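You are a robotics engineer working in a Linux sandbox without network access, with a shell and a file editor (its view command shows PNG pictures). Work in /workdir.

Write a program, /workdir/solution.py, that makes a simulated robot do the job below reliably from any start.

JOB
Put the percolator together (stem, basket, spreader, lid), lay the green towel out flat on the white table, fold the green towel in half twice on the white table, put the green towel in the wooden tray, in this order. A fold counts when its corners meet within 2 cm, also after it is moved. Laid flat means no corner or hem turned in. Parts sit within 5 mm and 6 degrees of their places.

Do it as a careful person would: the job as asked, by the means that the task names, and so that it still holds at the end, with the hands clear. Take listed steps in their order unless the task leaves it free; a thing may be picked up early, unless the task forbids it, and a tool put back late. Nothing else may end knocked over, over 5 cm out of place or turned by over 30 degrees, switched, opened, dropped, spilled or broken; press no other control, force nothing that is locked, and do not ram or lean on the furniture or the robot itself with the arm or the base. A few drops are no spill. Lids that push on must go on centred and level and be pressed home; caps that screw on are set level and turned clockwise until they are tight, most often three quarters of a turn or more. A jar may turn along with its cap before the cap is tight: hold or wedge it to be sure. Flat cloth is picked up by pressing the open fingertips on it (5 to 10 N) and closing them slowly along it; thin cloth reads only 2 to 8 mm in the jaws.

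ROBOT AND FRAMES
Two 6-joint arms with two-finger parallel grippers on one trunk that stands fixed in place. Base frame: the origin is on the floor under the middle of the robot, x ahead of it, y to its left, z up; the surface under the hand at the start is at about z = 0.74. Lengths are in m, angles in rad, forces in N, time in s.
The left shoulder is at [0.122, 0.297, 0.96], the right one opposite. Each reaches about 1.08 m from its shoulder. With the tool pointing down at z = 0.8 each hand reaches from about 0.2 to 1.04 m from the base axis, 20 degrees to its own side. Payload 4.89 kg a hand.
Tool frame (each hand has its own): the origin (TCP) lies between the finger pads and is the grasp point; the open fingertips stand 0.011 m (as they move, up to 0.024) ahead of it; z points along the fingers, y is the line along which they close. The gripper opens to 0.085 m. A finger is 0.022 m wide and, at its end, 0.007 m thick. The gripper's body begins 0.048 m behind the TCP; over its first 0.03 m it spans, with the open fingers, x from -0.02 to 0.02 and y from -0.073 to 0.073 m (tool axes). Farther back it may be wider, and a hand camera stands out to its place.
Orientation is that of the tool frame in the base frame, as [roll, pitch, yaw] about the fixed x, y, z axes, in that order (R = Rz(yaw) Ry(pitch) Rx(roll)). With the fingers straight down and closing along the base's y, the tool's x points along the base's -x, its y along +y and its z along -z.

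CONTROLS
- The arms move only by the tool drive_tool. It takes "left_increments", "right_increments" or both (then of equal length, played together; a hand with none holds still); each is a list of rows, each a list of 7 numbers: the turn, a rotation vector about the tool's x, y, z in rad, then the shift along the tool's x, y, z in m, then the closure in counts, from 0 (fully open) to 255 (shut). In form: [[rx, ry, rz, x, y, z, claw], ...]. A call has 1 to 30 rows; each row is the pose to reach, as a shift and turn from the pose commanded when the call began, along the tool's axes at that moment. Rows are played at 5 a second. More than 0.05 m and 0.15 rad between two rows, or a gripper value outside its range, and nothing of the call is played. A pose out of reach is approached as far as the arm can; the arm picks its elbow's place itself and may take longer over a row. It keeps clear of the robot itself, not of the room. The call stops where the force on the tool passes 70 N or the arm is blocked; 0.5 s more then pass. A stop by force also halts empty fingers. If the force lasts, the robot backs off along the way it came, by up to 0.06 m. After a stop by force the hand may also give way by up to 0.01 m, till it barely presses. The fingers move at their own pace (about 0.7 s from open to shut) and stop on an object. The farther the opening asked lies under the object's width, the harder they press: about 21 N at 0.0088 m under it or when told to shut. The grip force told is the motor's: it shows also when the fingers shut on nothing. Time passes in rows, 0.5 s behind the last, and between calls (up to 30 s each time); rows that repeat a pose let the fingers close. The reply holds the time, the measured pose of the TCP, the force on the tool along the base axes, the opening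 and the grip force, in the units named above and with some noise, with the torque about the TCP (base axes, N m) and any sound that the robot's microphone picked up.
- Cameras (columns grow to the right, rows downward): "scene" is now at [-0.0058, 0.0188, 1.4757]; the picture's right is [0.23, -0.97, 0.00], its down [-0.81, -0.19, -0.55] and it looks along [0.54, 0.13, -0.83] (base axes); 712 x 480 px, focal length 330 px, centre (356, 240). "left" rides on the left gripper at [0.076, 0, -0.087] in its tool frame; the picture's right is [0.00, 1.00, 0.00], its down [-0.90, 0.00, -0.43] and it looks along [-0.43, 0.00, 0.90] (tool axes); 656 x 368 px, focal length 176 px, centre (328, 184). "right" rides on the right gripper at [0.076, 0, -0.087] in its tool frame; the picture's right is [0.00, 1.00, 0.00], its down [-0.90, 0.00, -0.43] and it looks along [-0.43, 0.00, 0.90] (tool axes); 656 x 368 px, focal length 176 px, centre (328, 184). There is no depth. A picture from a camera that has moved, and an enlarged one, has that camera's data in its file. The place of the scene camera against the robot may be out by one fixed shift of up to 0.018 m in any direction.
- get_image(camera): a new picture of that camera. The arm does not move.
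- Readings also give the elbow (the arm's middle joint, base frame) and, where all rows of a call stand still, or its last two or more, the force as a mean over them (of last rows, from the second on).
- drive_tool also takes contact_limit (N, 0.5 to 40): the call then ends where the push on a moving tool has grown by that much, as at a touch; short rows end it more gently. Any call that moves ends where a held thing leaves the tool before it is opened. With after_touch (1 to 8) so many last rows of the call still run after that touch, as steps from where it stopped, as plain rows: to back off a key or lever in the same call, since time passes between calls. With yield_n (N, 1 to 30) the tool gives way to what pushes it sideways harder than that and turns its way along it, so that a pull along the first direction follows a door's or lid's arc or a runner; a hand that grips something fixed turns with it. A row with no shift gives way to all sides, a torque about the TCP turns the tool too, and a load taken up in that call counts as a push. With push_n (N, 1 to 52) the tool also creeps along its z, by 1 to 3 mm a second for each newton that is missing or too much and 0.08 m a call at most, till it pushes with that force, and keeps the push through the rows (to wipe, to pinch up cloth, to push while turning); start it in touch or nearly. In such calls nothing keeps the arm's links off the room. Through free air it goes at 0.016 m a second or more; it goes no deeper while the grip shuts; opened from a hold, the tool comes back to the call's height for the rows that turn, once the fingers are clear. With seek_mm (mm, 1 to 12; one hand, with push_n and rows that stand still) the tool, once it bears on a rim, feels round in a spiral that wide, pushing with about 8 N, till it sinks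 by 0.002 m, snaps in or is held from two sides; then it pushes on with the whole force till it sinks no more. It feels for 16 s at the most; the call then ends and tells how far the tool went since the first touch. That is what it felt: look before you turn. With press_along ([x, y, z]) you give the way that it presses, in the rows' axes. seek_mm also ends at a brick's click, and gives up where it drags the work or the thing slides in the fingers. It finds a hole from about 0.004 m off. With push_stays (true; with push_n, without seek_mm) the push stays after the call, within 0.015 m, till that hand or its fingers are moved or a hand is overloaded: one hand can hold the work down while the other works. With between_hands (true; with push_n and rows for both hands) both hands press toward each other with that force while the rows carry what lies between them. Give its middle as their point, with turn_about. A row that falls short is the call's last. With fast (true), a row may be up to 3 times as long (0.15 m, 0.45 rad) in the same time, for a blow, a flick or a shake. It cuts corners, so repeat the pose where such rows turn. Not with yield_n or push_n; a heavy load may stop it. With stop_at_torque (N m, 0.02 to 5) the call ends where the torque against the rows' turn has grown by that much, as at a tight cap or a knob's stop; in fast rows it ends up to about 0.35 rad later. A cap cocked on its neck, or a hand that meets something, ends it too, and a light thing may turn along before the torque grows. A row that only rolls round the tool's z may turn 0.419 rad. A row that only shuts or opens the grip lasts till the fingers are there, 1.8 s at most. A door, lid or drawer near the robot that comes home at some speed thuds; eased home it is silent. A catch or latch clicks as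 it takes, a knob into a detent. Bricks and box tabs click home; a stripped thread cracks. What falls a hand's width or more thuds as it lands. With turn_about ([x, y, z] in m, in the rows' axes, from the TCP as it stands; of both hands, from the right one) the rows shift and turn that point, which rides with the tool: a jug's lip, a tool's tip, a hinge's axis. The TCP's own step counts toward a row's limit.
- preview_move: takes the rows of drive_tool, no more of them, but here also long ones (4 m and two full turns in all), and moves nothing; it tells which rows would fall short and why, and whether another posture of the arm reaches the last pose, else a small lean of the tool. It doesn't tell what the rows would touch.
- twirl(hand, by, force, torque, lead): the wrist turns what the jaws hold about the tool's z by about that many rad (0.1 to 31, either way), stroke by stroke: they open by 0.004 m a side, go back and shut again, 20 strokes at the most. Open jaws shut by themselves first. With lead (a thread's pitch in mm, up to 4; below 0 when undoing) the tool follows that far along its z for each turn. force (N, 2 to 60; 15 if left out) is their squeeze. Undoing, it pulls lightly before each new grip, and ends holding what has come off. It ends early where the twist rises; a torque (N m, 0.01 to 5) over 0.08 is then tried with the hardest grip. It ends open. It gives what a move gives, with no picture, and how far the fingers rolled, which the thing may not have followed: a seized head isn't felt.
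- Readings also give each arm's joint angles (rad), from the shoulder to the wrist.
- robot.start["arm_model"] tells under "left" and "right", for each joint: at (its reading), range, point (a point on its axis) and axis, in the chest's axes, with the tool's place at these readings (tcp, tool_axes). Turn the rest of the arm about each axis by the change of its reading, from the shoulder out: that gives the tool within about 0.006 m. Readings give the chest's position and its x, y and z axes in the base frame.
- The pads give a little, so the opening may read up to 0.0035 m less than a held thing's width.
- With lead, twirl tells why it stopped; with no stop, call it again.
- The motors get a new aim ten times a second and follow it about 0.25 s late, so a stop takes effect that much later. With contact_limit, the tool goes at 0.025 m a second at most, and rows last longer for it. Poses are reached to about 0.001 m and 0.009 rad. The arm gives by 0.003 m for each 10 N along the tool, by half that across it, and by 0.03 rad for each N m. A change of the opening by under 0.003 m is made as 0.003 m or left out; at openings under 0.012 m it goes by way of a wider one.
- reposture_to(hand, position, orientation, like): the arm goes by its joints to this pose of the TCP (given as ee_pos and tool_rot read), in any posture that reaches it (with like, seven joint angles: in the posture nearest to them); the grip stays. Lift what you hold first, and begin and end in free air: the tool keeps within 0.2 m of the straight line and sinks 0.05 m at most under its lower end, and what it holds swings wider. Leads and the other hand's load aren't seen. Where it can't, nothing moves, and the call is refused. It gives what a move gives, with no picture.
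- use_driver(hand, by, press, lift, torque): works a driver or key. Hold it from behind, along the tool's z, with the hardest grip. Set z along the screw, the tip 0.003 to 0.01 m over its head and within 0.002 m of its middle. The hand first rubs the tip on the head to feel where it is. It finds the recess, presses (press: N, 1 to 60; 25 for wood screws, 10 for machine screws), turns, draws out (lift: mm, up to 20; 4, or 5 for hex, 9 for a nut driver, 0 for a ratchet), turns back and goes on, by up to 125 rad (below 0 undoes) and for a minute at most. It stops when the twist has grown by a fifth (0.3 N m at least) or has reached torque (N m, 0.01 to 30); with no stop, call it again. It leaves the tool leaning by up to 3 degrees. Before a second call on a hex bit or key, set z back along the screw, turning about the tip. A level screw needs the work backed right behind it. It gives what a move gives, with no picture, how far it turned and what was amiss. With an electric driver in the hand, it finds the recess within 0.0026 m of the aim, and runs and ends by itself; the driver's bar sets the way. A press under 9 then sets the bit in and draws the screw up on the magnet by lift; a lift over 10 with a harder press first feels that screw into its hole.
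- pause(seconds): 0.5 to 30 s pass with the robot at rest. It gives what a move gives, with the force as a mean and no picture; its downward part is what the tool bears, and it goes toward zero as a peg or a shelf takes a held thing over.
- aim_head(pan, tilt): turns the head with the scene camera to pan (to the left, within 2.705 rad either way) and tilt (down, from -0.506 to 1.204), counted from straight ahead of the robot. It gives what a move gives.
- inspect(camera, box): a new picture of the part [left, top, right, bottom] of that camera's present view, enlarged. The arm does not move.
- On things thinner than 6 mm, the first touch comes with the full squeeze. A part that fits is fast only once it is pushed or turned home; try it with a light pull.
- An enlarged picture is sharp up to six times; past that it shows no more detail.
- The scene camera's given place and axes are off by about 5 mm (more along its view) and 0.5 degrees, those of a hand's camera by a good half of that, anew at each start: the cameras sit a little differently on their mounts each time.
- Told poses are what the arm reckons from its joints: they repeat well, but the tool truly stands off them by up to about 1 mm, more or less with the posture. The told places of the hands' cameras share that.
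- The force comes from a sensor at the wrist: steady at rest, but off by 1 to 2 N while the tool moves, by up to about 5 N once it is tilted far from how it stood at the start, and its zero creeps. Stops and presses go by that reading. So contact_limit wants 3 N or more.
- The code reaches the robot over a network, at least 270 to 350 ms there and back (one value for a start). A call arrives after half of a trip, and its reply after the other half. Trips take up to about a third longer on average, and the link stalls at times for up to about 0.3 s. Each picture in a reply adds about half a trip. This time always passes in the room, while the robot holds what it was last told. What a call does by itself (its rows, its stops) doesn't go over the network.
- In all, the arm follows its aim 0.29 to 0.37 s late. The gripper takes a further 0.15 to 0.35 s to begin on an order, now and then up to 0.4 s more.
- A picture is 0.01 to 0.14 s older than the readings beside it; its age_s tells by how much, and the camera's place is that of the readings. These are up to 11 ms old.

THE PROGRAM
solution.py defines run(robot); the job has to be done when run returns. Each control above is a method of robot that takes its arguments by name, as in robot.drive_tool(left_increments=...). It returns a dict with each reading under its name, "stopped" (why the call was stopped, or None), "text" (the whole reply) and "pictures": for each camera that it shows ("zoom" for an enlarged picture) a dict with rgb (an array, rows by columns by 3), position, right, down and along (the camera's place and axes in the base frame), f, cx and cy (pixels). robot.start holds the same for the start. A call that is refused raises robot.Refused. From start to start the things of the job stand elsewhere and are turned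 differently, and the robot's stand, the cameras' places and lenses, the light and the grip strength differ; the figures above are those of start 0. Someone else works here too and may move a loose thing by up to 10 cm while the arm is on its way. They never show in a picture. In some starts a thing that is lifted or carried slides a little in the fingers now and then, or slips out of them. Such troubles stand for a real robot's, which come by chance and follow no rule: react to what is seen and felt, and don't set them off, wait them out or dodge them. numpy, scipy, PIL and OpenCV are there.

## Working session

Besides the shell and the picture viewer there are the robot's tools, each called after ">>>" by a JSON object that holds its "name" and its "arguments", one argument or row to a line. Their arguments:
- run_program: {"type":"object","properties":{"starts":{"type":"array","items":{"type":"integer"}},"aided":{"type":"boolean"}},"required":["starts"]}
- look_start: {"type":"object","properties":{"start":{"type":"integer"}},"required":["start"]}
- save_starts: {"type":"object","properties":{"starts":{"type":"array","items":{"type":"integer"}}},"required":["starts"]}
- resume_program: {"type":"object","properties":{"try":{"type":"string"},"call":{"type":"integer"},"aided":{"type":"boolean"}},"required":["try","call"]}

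Start 0 reads:
clock: 0.0
left_ee_pos: [0.4157, 0.4478, 1.0389]
left_tool_rot: [-3.142, 0.0, -3.141]
left_force: [0.0, 0.0, 0.0]
left_wrist_torque: [0.0, 0.0, 0.0]
left_gripper_width: 0.0853
left_grip_force: 0.1
left_joint angles: [-0.464, -0.37, 0.0, 2.135, 1.763, 1.571, -0.464]
left_elbow: [-0.0741, 0.345, 1.3559]
right_ee_pos: [0.5589, 0.0436, 1.0539]
right_tool_rot: [3.142, 0.0, -3.141]
right_force: [0.0, 0.0, 0.0]
right_wrist_torque: [0.0, 0.0, 0.0]
right_gripper_width: 0.0853
right_grip_force: 0.0
right_joint angles: [0.552, 0.435, 0.0, 1.262, 1.696, 1.571, 0.552]
right_elbow: [0.2089, -0.32, 1.3451]
chest position: [0.0001, 0.0, 0.9599]
chest axes: [[1.0, 0.0, 0.0], [0.0, 1.0, 0.0], [0.0, 0.0, 1.0]]
head pan, tilt: [0.23, 0.988]
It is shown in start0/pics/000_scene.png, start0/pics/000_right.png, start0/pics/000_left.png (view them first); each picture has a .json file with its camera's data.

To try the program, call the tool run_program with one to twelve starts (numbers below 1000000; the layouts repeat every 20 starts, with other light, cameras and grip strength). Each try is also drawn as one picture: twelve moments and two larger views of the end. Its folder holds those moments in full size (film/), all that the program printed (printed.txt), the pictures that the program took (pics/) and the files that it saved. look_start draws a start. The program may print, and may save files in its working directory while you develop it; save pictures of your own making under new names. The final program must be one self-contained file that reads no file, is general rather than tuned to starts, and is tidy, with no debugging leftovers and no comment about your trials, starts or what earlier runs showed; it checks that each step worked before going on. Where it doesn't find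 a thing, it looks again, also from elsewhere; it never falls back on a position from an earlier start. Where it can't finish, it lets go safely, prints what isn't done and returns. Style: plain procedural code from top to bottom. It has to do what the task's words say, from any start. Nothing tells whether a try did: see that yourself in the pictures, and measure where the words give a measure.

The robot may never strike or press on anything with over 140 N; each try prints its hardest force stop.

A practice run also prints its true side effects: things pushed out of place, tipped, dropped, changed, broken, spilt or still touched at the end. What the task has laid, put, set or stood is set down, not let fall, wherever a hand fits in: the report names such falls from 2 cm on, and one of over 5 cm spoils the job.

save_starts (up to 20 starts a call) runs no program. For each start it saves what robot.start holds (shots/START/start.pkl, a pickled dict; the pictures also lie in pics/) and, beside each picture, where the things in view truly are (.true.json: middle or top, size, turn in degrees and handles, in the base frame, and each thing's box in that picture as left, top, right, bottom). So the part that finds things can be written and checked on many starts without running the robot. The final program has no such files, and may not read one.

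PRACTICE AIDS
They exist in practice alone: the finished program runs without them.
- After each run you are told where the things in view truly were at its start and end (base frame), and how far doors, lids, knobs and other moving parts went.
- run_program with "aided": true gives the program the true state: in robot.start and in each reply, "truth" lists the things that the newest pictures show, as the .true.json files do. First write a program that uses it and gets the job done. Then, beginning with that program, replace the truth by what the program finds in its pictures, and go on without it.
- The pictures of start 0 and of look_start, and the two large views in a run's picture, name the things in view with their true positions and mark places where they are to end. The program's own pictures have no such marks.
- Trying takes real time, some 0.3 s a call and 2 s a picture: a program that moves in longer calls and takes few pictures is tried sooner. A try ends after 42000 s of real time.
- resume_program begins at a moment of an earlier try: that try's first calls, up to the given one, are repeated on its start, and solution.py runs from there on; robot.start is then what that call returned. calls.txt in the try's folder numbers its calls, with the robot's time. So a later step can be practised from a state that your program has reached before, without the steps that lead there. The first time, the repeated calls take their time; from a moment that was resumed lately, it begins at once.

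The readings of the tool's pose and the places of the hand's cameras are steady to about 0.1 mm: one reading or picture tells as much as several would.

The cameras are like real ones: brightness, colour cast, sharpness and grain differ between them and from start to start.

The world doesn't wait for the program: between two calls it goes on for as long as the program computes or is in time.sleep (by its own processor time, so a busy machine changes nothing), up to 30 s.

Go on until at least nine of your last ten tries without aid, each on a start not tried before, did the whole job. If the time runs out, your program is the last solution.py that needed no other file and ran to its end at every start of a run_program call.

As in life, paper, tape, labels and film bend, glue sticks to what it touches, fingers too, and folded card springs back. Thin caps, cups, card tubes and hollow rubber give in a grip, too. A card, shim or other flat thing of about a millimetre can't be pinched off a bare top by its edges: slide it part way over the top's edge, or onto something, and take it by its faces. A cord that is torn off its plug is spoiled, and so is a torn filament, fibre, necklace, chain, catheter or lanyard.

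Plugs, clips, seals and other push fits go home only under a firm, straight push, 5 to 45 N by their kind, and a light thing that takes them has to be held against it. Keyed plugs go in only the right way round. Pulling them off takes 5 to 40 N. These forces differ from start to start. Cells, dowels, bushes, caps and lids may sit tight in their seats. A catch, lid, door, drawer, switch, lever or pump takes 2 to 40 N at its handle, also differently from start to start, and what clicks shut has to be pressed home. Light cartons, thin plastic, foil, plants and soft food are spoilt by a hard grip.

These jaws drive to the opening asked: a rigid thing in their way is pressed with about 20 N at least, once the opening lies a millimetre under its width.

```bash
cd /workdir; ls -laR . | head -50; cat start0/pics/*.json; nproc; free -g; python3 -V; python3 -c "import cv2, scipy, numpy; print(cv2.__version__, scipy.__version__, numpy.__version__)"; pip list 2>/dev/null
```

```text
.:
total 16
drwxr-xr-x  4 agent agent 4096 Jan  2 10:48 .
drwxr-xr-x 22 root  root  4096 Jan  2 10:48 ..
drwxr-xr-x  2 agent agent 4096 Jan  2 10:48 pics
drwxr-xr-x  3 agent agent 4096 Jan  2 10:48 start0

./pics:
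total 8
drwxr-xr-x 2 agent agent 4096 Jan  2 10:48 .
drwxr-xr-x 4 agent agent 4096 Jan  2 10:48 ..

./start0:
total 12
drwxr-xr-x 3 agent agent 4096 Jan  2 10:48 .
drwxr-xr-x 4 agent agent 4096 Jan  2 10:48 ..
drwxr-xr-x 2 agent agent 4096 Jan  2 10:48 pics

./start0/pics:
total 1060
drwxr-xr-x 2 agent agent   4096 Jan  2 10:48 .
drwxr-xr-x 3 agent agent   4096 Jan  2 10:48 ..
-rw-r--r-- 1 agent agent    192 Jan  1  1970 000_left.json
-rw-r--r-- 1 agent agent 305359 Jan  1  1970 000_left.png
-rw-r--r-- 1 agent agent    191 Jan  1  1970 000_right.json
-rw-r--r-- 1 agent agent 337344 Jan  1  1970 000_right.png
-rw-r--r-- 1 agent agent    199 Jan  1  1970 000_scene.json
-rw-r--r-- 1 agent agent 416048 Jan  1  1970 000_scene.png
{"position": [0.3393, 0.4493, 1.1261], "right": [0.0018, 1.0, 0.001], "down": [0.9025, -0.002, 0.4306], "along": [0.4306, 0.0001, -0.9025], "f": 175.9, "cx": 328.0, "cy": 184.0, "age_s": 0.04}{"position": [0.4821, 0.0442, 1.1417], "right": [0.0018, 1.0, 0.0008], "down": [0.9024, -0.002, 0.4309], "along": [0.4309, 0.0, -0.9024], "f": 175.9, "cx": 328.0, "cy": 184.0, "age_s": 0.028}{"position": [-0.0058, 0.0188, 1.4757], "right": [0.2281, -0.9736, 0.0], "down": [-0.8126, -0.1904, -0.5509], "along": [0.5363, 0.1257, -0.8346], "f": 330.3, "cx": 356.0, "cy": 240.0, "age_s": 0.039}2
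               total        used        free      shared  buff/cache   available
Mem:               3           0           3           0           0           3
Swap:              0           0           0
Python 3.13.15
4.12.0 1.16.1 2.3.5
```

View /workdir/start0/pics/000_scene.png

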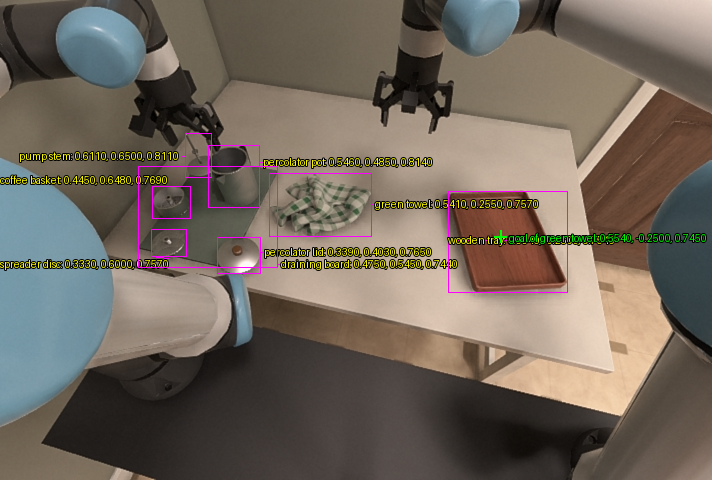

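View /workdir/start0/pics/000_right.png

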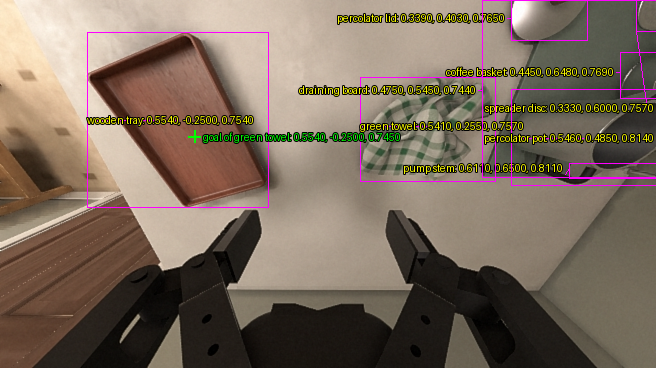

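View /workdir/start0/pics/000_left.png

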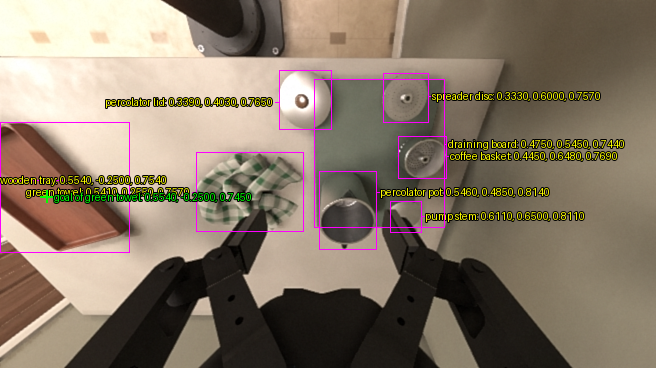

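>>> {"name": "save_starts", "arguments": {
  "starts": [0,1,2,3,4,5,6,7,8,9,10,11,12,13,14,15,16,17,18,19]
}}

```text
shots/0: start.pkl, pics/000_scene.true.json, pics/000_right.true.json, pics/000_left.true.json
shots/1: start.pkl, pics/000_scene.true.json, pics/000_right.true.json, pics/000_left.true.json
shots/2: start.pkl, pics/000_scene.true.json, pics/000_right.true.json, pics/000_left.true.json
shots/3: start.pkl, pics/000_scene.true.json, pics/000_right.true.json, pics/000_left.true.json
shots/4: start.pkl, pics/000_scene.true.json, pics/000_right.true.json, pics/000_left.true.json
shots/5: start.pkl, pics/000_scene.true.json, pics/000_right.true.json, pics/000_left.true.json
shots/6: start.pkl, pics/000_scene.true.json, pics/000_right.true.json, pics/000_left.true.json
shots/7: start.pkl, pics/000_scene.true.json, pics/000_right.true.json, pics/000_left.true.json
shots/8: start.pkl, pics/000_scene.true.json, pics/000_right.true.json, pics/000_left.true.json
shots/9: start.pkl, pics/000_scene.true.json, pics/000_right.true.json, pics/000_left.true.json
shots/10: start.pkl, pics/000_scene.true.json, pics/000_right.true.json, pics/000_left.true.json
shots/11: start.pkl, pics/000_scene.true.json, pics/000_right.true.json, pics/000_left.true.json
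shots/12: start.pkl, pics/000_scene.true.json, pics/000_right.true.json, pics/000_left.true.json
shots/13: start.pkl, pics/000_scene.true.json, pics/000_right.true.json, pics/000_left.true.json
shots/14: start.pkl, pics/000_scene.true.json, pics/000_right.true.json, pics/000_left.true.json
shots/15: start.pkl, pics/000_scene.true.json, pics/000_right.true.json, pics/000_left.true.json
shots/16: start.pkl, pics/000_scene.true.json, pics/000_right.true.json, pics/000_left.true.json
shots/17: start.pkl, pics/000_scene.true.json, pics/000_right.true.json, pics/000_left.true.json
shots/18: start.pkl, pics/000_scene.true.json, pics/000_right.true.json, pics/000_left.true.json
shots/19: start.pkl, pics/000_scene.true.json, pics/000_right.true.json, pics/000_left.true.json
```

```bash
cd /workdir; ls -la shots/0 shots/0/pics; cat shots/0/pics/000_scene.true.json; echo; python3 -c "
import pickle
d=pickle.load(open('shots/0/start.pkl','rb'))
for k,v in d.items():
    if k=='pictures':
        for c,p in v.items(): print(c,{a:(b if a!='rgb' else b.shape) for a,b in p.items()})
    else: print(k,':',v)
"
```

```text
shots/0:
total 2436
drwxr-xr-x  3 agent agent    4096 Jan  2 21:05 .
drwxr-xr-x 22 agent agent    4096 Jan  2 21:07 ..
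drwxr-xr-x  2 agent agent    4096 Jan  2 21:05 pics
-rw-r--r--  1 agent agent 2478445 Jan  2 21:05 start.pkl

shots/0/pics:
total 1064
drwxr-xr-x 2 agent agent   4096 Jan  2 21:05 .
drwxr-xr-x 3 agent agent   4096 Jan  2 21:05 ..
-rw-r--r-- 1 agent agent    192 Jan  1  1970 000_left.json
-rw-r--r-- 1 agent agent 298812 Jan  1  1970 000_left.png
-rw-r--r-- 1 agent agent   1746 Jan  1  1970 000_left.true.json
-rw-r--r-- 1 agent agent    191 Jan  1  1970 000_right.json
-rw-r--r-- 1 agent agent 333612 Jan  1  1970 000_right.png
-rw-r--r-- 1 agent agent   1737 Jan  1  1970 000_right.true.json
-rw-r--r-- 1 agent agent    199 Jan  1  1970 000_scene.json
-rw-r--r-- 1 agent agent 418930 Jan  1  1970 000_scene.png
-rw-r--r-- 1 agent agent   1751 Jan  1  1970 000_scene.true.json
{"time_s": 0.0, "things": [{"name": "pump stem", "centre": [0.611, 0.65, 0.811], "size": [0.09, 0.09, 0.124], "yaw": 152.0, "tilt": 0, "foot_top_z": [0.749, 0.873], "box": [185, 133, 211, 177]}, {"name": "coffee basket", "centre": [0.445, 0.648, 0.769], "size": [0.079, 0.079, 0.04], "yaw": 88.0, "tilt": 0, "foot_top_z": [0.749, 0.789], "box": [152, 186, 190, 218]}, {"name": "spreader disc", "centre": [0.333, 0.6, 0.757], "size": [0.083, 0.083, 0.016], "yaw": -102.0, "tilt": 0, "foot_top_z": [0.749, 0.765], "box": [151, 229, 186, 256]}, {"name": "percolator lid", "centre": [0.339, 0.403, 0.765], "size": [0.103, 0.103, 0.037], "yaw": -118.0, "tilt": 8, "foot_top_z": [0.737, 0.793], "box": [217, 237, 260, 273]}, {"name": "green towel", "centre": [0.541, 0.255, 0.757], "corners": [[0.47, 0.199, 0.747], [0.626, 0.121, 0.742], [0.654, 0.305, 0.742], [0.508, 0.391, 0.745]], "top_z": 0.806, "own_corners": [[0.518, 0.381, 0.741], [0.453, 0.284, 0.741], [0.621, 0.194, 0.741], [0.587, 0.373, 0.741]], "lies_open": 0.31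, "box": [269, 173, 371, 236]}, {"name": "white table", "top": [0.675, 0.145, 0.74], "size": [1.25, 0.8], "yaw": -90.0}, {"name": "linen tray", "top": [0.554, -0.25, 0.745], "size": [0.213, 0.288], "yaw": -73.0}, {"name": "percolator pot", "centre": [0.546, 0.485, 0.814], "size": [0.1, 0.157, 0.13], "yaw": -90.0, "tilt": 0, "foot_top_z": [0.749, 0.879], "box": [208, 145, 259, 207]}, {"name": "draining board", "centre": [0.475, 0.545, 0.744], "size": [0.25, 0.35, 0.009], "yaw": -90.0, "tilt": 0, "foot_top_z": [0.74, 0.749], "box": [138, 166, 277, 267]}, {"name": "wooden tray", "centre": [0.554, -0.25, 0.754], "size": [0.225, 0.3, 0.028], "yaw": -73.0, "tilt": 0, "foot_top_z": [0.74, 0.768], "box": [448, 191, 567, 292]}]}
stopped : None
text : clock: 0.0
left_ee_pos: [0.4157, 0.4478, 1.0389]
left_tool_rot: [-3.142, 0.0, -3.141]
left_force: [0.0, 0.0, 0.0]
left_wrist_torque: [0.0, 0.0, 0.0]
left_gripper_width: 0.0853
left_grip_force: 0.1
left_joint angles: [-0.464, -0.37, 0.0, 2.135, 1.763, 1.571, -0.464]
left_elbow: [-0.0741, 0.345, 1.3559]
right_ee_pos: [0.5589, 0.0436, 1.0539]
right_tool_rot: [3.142, 0.0, -3.141]
right_force: [0.0, 0.0, 0.0]
right_wrist_torque: [0.0, 0.0, 0.0]
right_gripper_width: 0.0853
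right_grip_force: 0.0
right_joint angles: [0.552, 0.435, 0.0, 1.262, 1.696, 1.571, 0.552]
right_elbow: [0.2089, -0.32, 1.3451]
chest position: [0.0001, 0.0, 0.9599]
chest axes: [[1.0, 0.0, 0.0], [0.0, 1.0, 0.0], [0.0, 0.0, 1.0]]
head pan, tilt: [0.23, 0.988]
clock : 0.0
left_ee_pos : [0.4157, 0.4478, 1.0389]
left_tool_rot : [-3.142, 0.0, -3.141]
left_force : [0.0, 0.0, 0.0]
left_wrist_torque : [0.0, 0.0, 0.0]
left_gripper_width : 0.0853
left_grip_force : 0.1
left_joint angles : [-0.464, -0.37, 0.0, 2.135, 1.763, 1.571, -0.464]
left_elbow : [-0.0741, 0.345, 1.3559]
right_ee_pos : [0.5589, 0.0436, 1.0539]
right_tool_rot : [3.142, 0.0, -3.141]
right_force : [0.0, 0.0, 0.0]
right_wrist_torque : [0.0, 0.0, 0.0]
right_gripper_width : 0.0853
right_grip_force : 0.0
right_joint angles : [0.552, 0.435, 0.0, 1.262, 1.696, 1.571, 0.552]
right_elbow : [0.2089, -0.32, 1.3451]
chest position : [0.0001, 0.0, 0.9599]
chest axes : [[1.0, 0.0, 0.0], [0.0, 1.0, 0.0], [0.0, 0.0, 1.0]]
head pan, tilt : [0.23, 0.988]
scene {'position': array([-0.0058,  0.0188,  1.4757]), 'right': array([ 0.2281, -0.9736,  0.    ]), 'down': array([-0.8126, -0.1904, -0.5509]), 'along': array([ 0.5363,  0.1257, -0.8346]), 'f': 330.3, 'cx': 356.0, 'cy': 240.0, 'age_s': 0.039, 'rgb': (480, 712, 3)}
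right {'position': array([0.4821, 0.0442, 1.1417]), 'right': array([1.8e-03, 1.0e+00, 8.0e-04]), 'down': array([ 0.9024, -0.002 ,  0.4309]), 'along': array([ 0.4309,  0.    , -0.9024]), 'f': 175.9, 'cx': 328.0, 'cy': 184.0, 'age_s': 0.028, 'rgb': (368, 656, 3)}
left {'position': array([0.3393, 0.4493, 1.1261]), 'right': array([0.0018, 1.    , 0.001 ]), 'down': array([ 0.9025, -0.002 ,  0.4306]), 'along': array([ 4.306e-01,  1.000e-04, -9.025e-01]), 'f': 175.9, 'cx': 328.0, 'cy': 184.0, 'age_s': 0.04, 'rgb': (368, 656, 3)}
arm_model : {'left': {'at': [-0.46338, -0.37036, 0.0, 2.13401, 1.76331, 1.5708, -0.46391], 'range': [[-2.96706, 2.96706], [-1.65806, 1.95477], [0.0, 0.0], [0.03491, 2.86234], [-1.15192, 4.76475], [-2.96706, 2.96706], [-3.05433, 3.05433]], 'point': [[0.06, 0.42, 0.0], [0.1217, 0.2966, 0.0], [0.1217, 0.2966, 0.0], [-0.0745, 0.345, 0.3962], [0.2697, 0.517, 0.3211], [0.3265, 0.4034, 0.3211], [0.4159, 0.448, 0.221]], 'axis': [[0.0, 0.0, -1.0], [-0.447, 0.8945, 0.0], [0.0, 0.0, 0.0], [-0.447, 0.8945, 0.0], [0.447, -0.8945, 0.0], [0.8945, 0.447, -0.0003], [0.0003, 0.0001, 1.0]], 'slides': [False, False, False, False, False, False, False], 'tcp': [0.4159, 0.448, 0.079], 'tool_axes': [[-1.0, 0.0005, 0.0003], [0.0005, 1.0, -0.0001], [-0.0003, -0.0001, -1.0]]}, 'right': {'at': [0.55083, 0.43459, 0.0, 1.26222, 1.69663, 1.5708, 0.55117], 'range': [[-2.96706, 2.96706], [-1.65806, 1.95477], [0.0, 0.0], [0.03491, 2.86234], [-1.15192, 4.76475], [-2.96706, 2.96706], [-3.05433, 3.05433]], 'point': [[0.06, -0.42, 0.0], [-0.0122, -0.3024, 0.0], [-0.0122, -0.3024, 0.0], [0.2088, -0.3204, 0.3855], [0.5402, -0.1168, 0.3361], [0.4738, -0.0086, 0.3361], [0.5589, 0.0437, 0.2361]], 'axis': [[0.0, 0.0, 1.0], [-0.5234, 0.8521, 0.0], [0.0, 0.0, 0.0], [-0.5234, 0.8521, 0.0], [0.5234,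 -0.8521, 0.0], [-0.8521, -0.5234, 0.0003], [-0.0003, -0.0001, -1.0]], 'slides': [False, False, False, False, False, False, False], 'tcp': [0.5589, 0.0437, 0.0941], 'tool_axes': [[-1.0, 0.0005, 0.0003], [0.0005, 1.0, -0.0001], [-0.0003, -0.0001, -1.0]]}}
```

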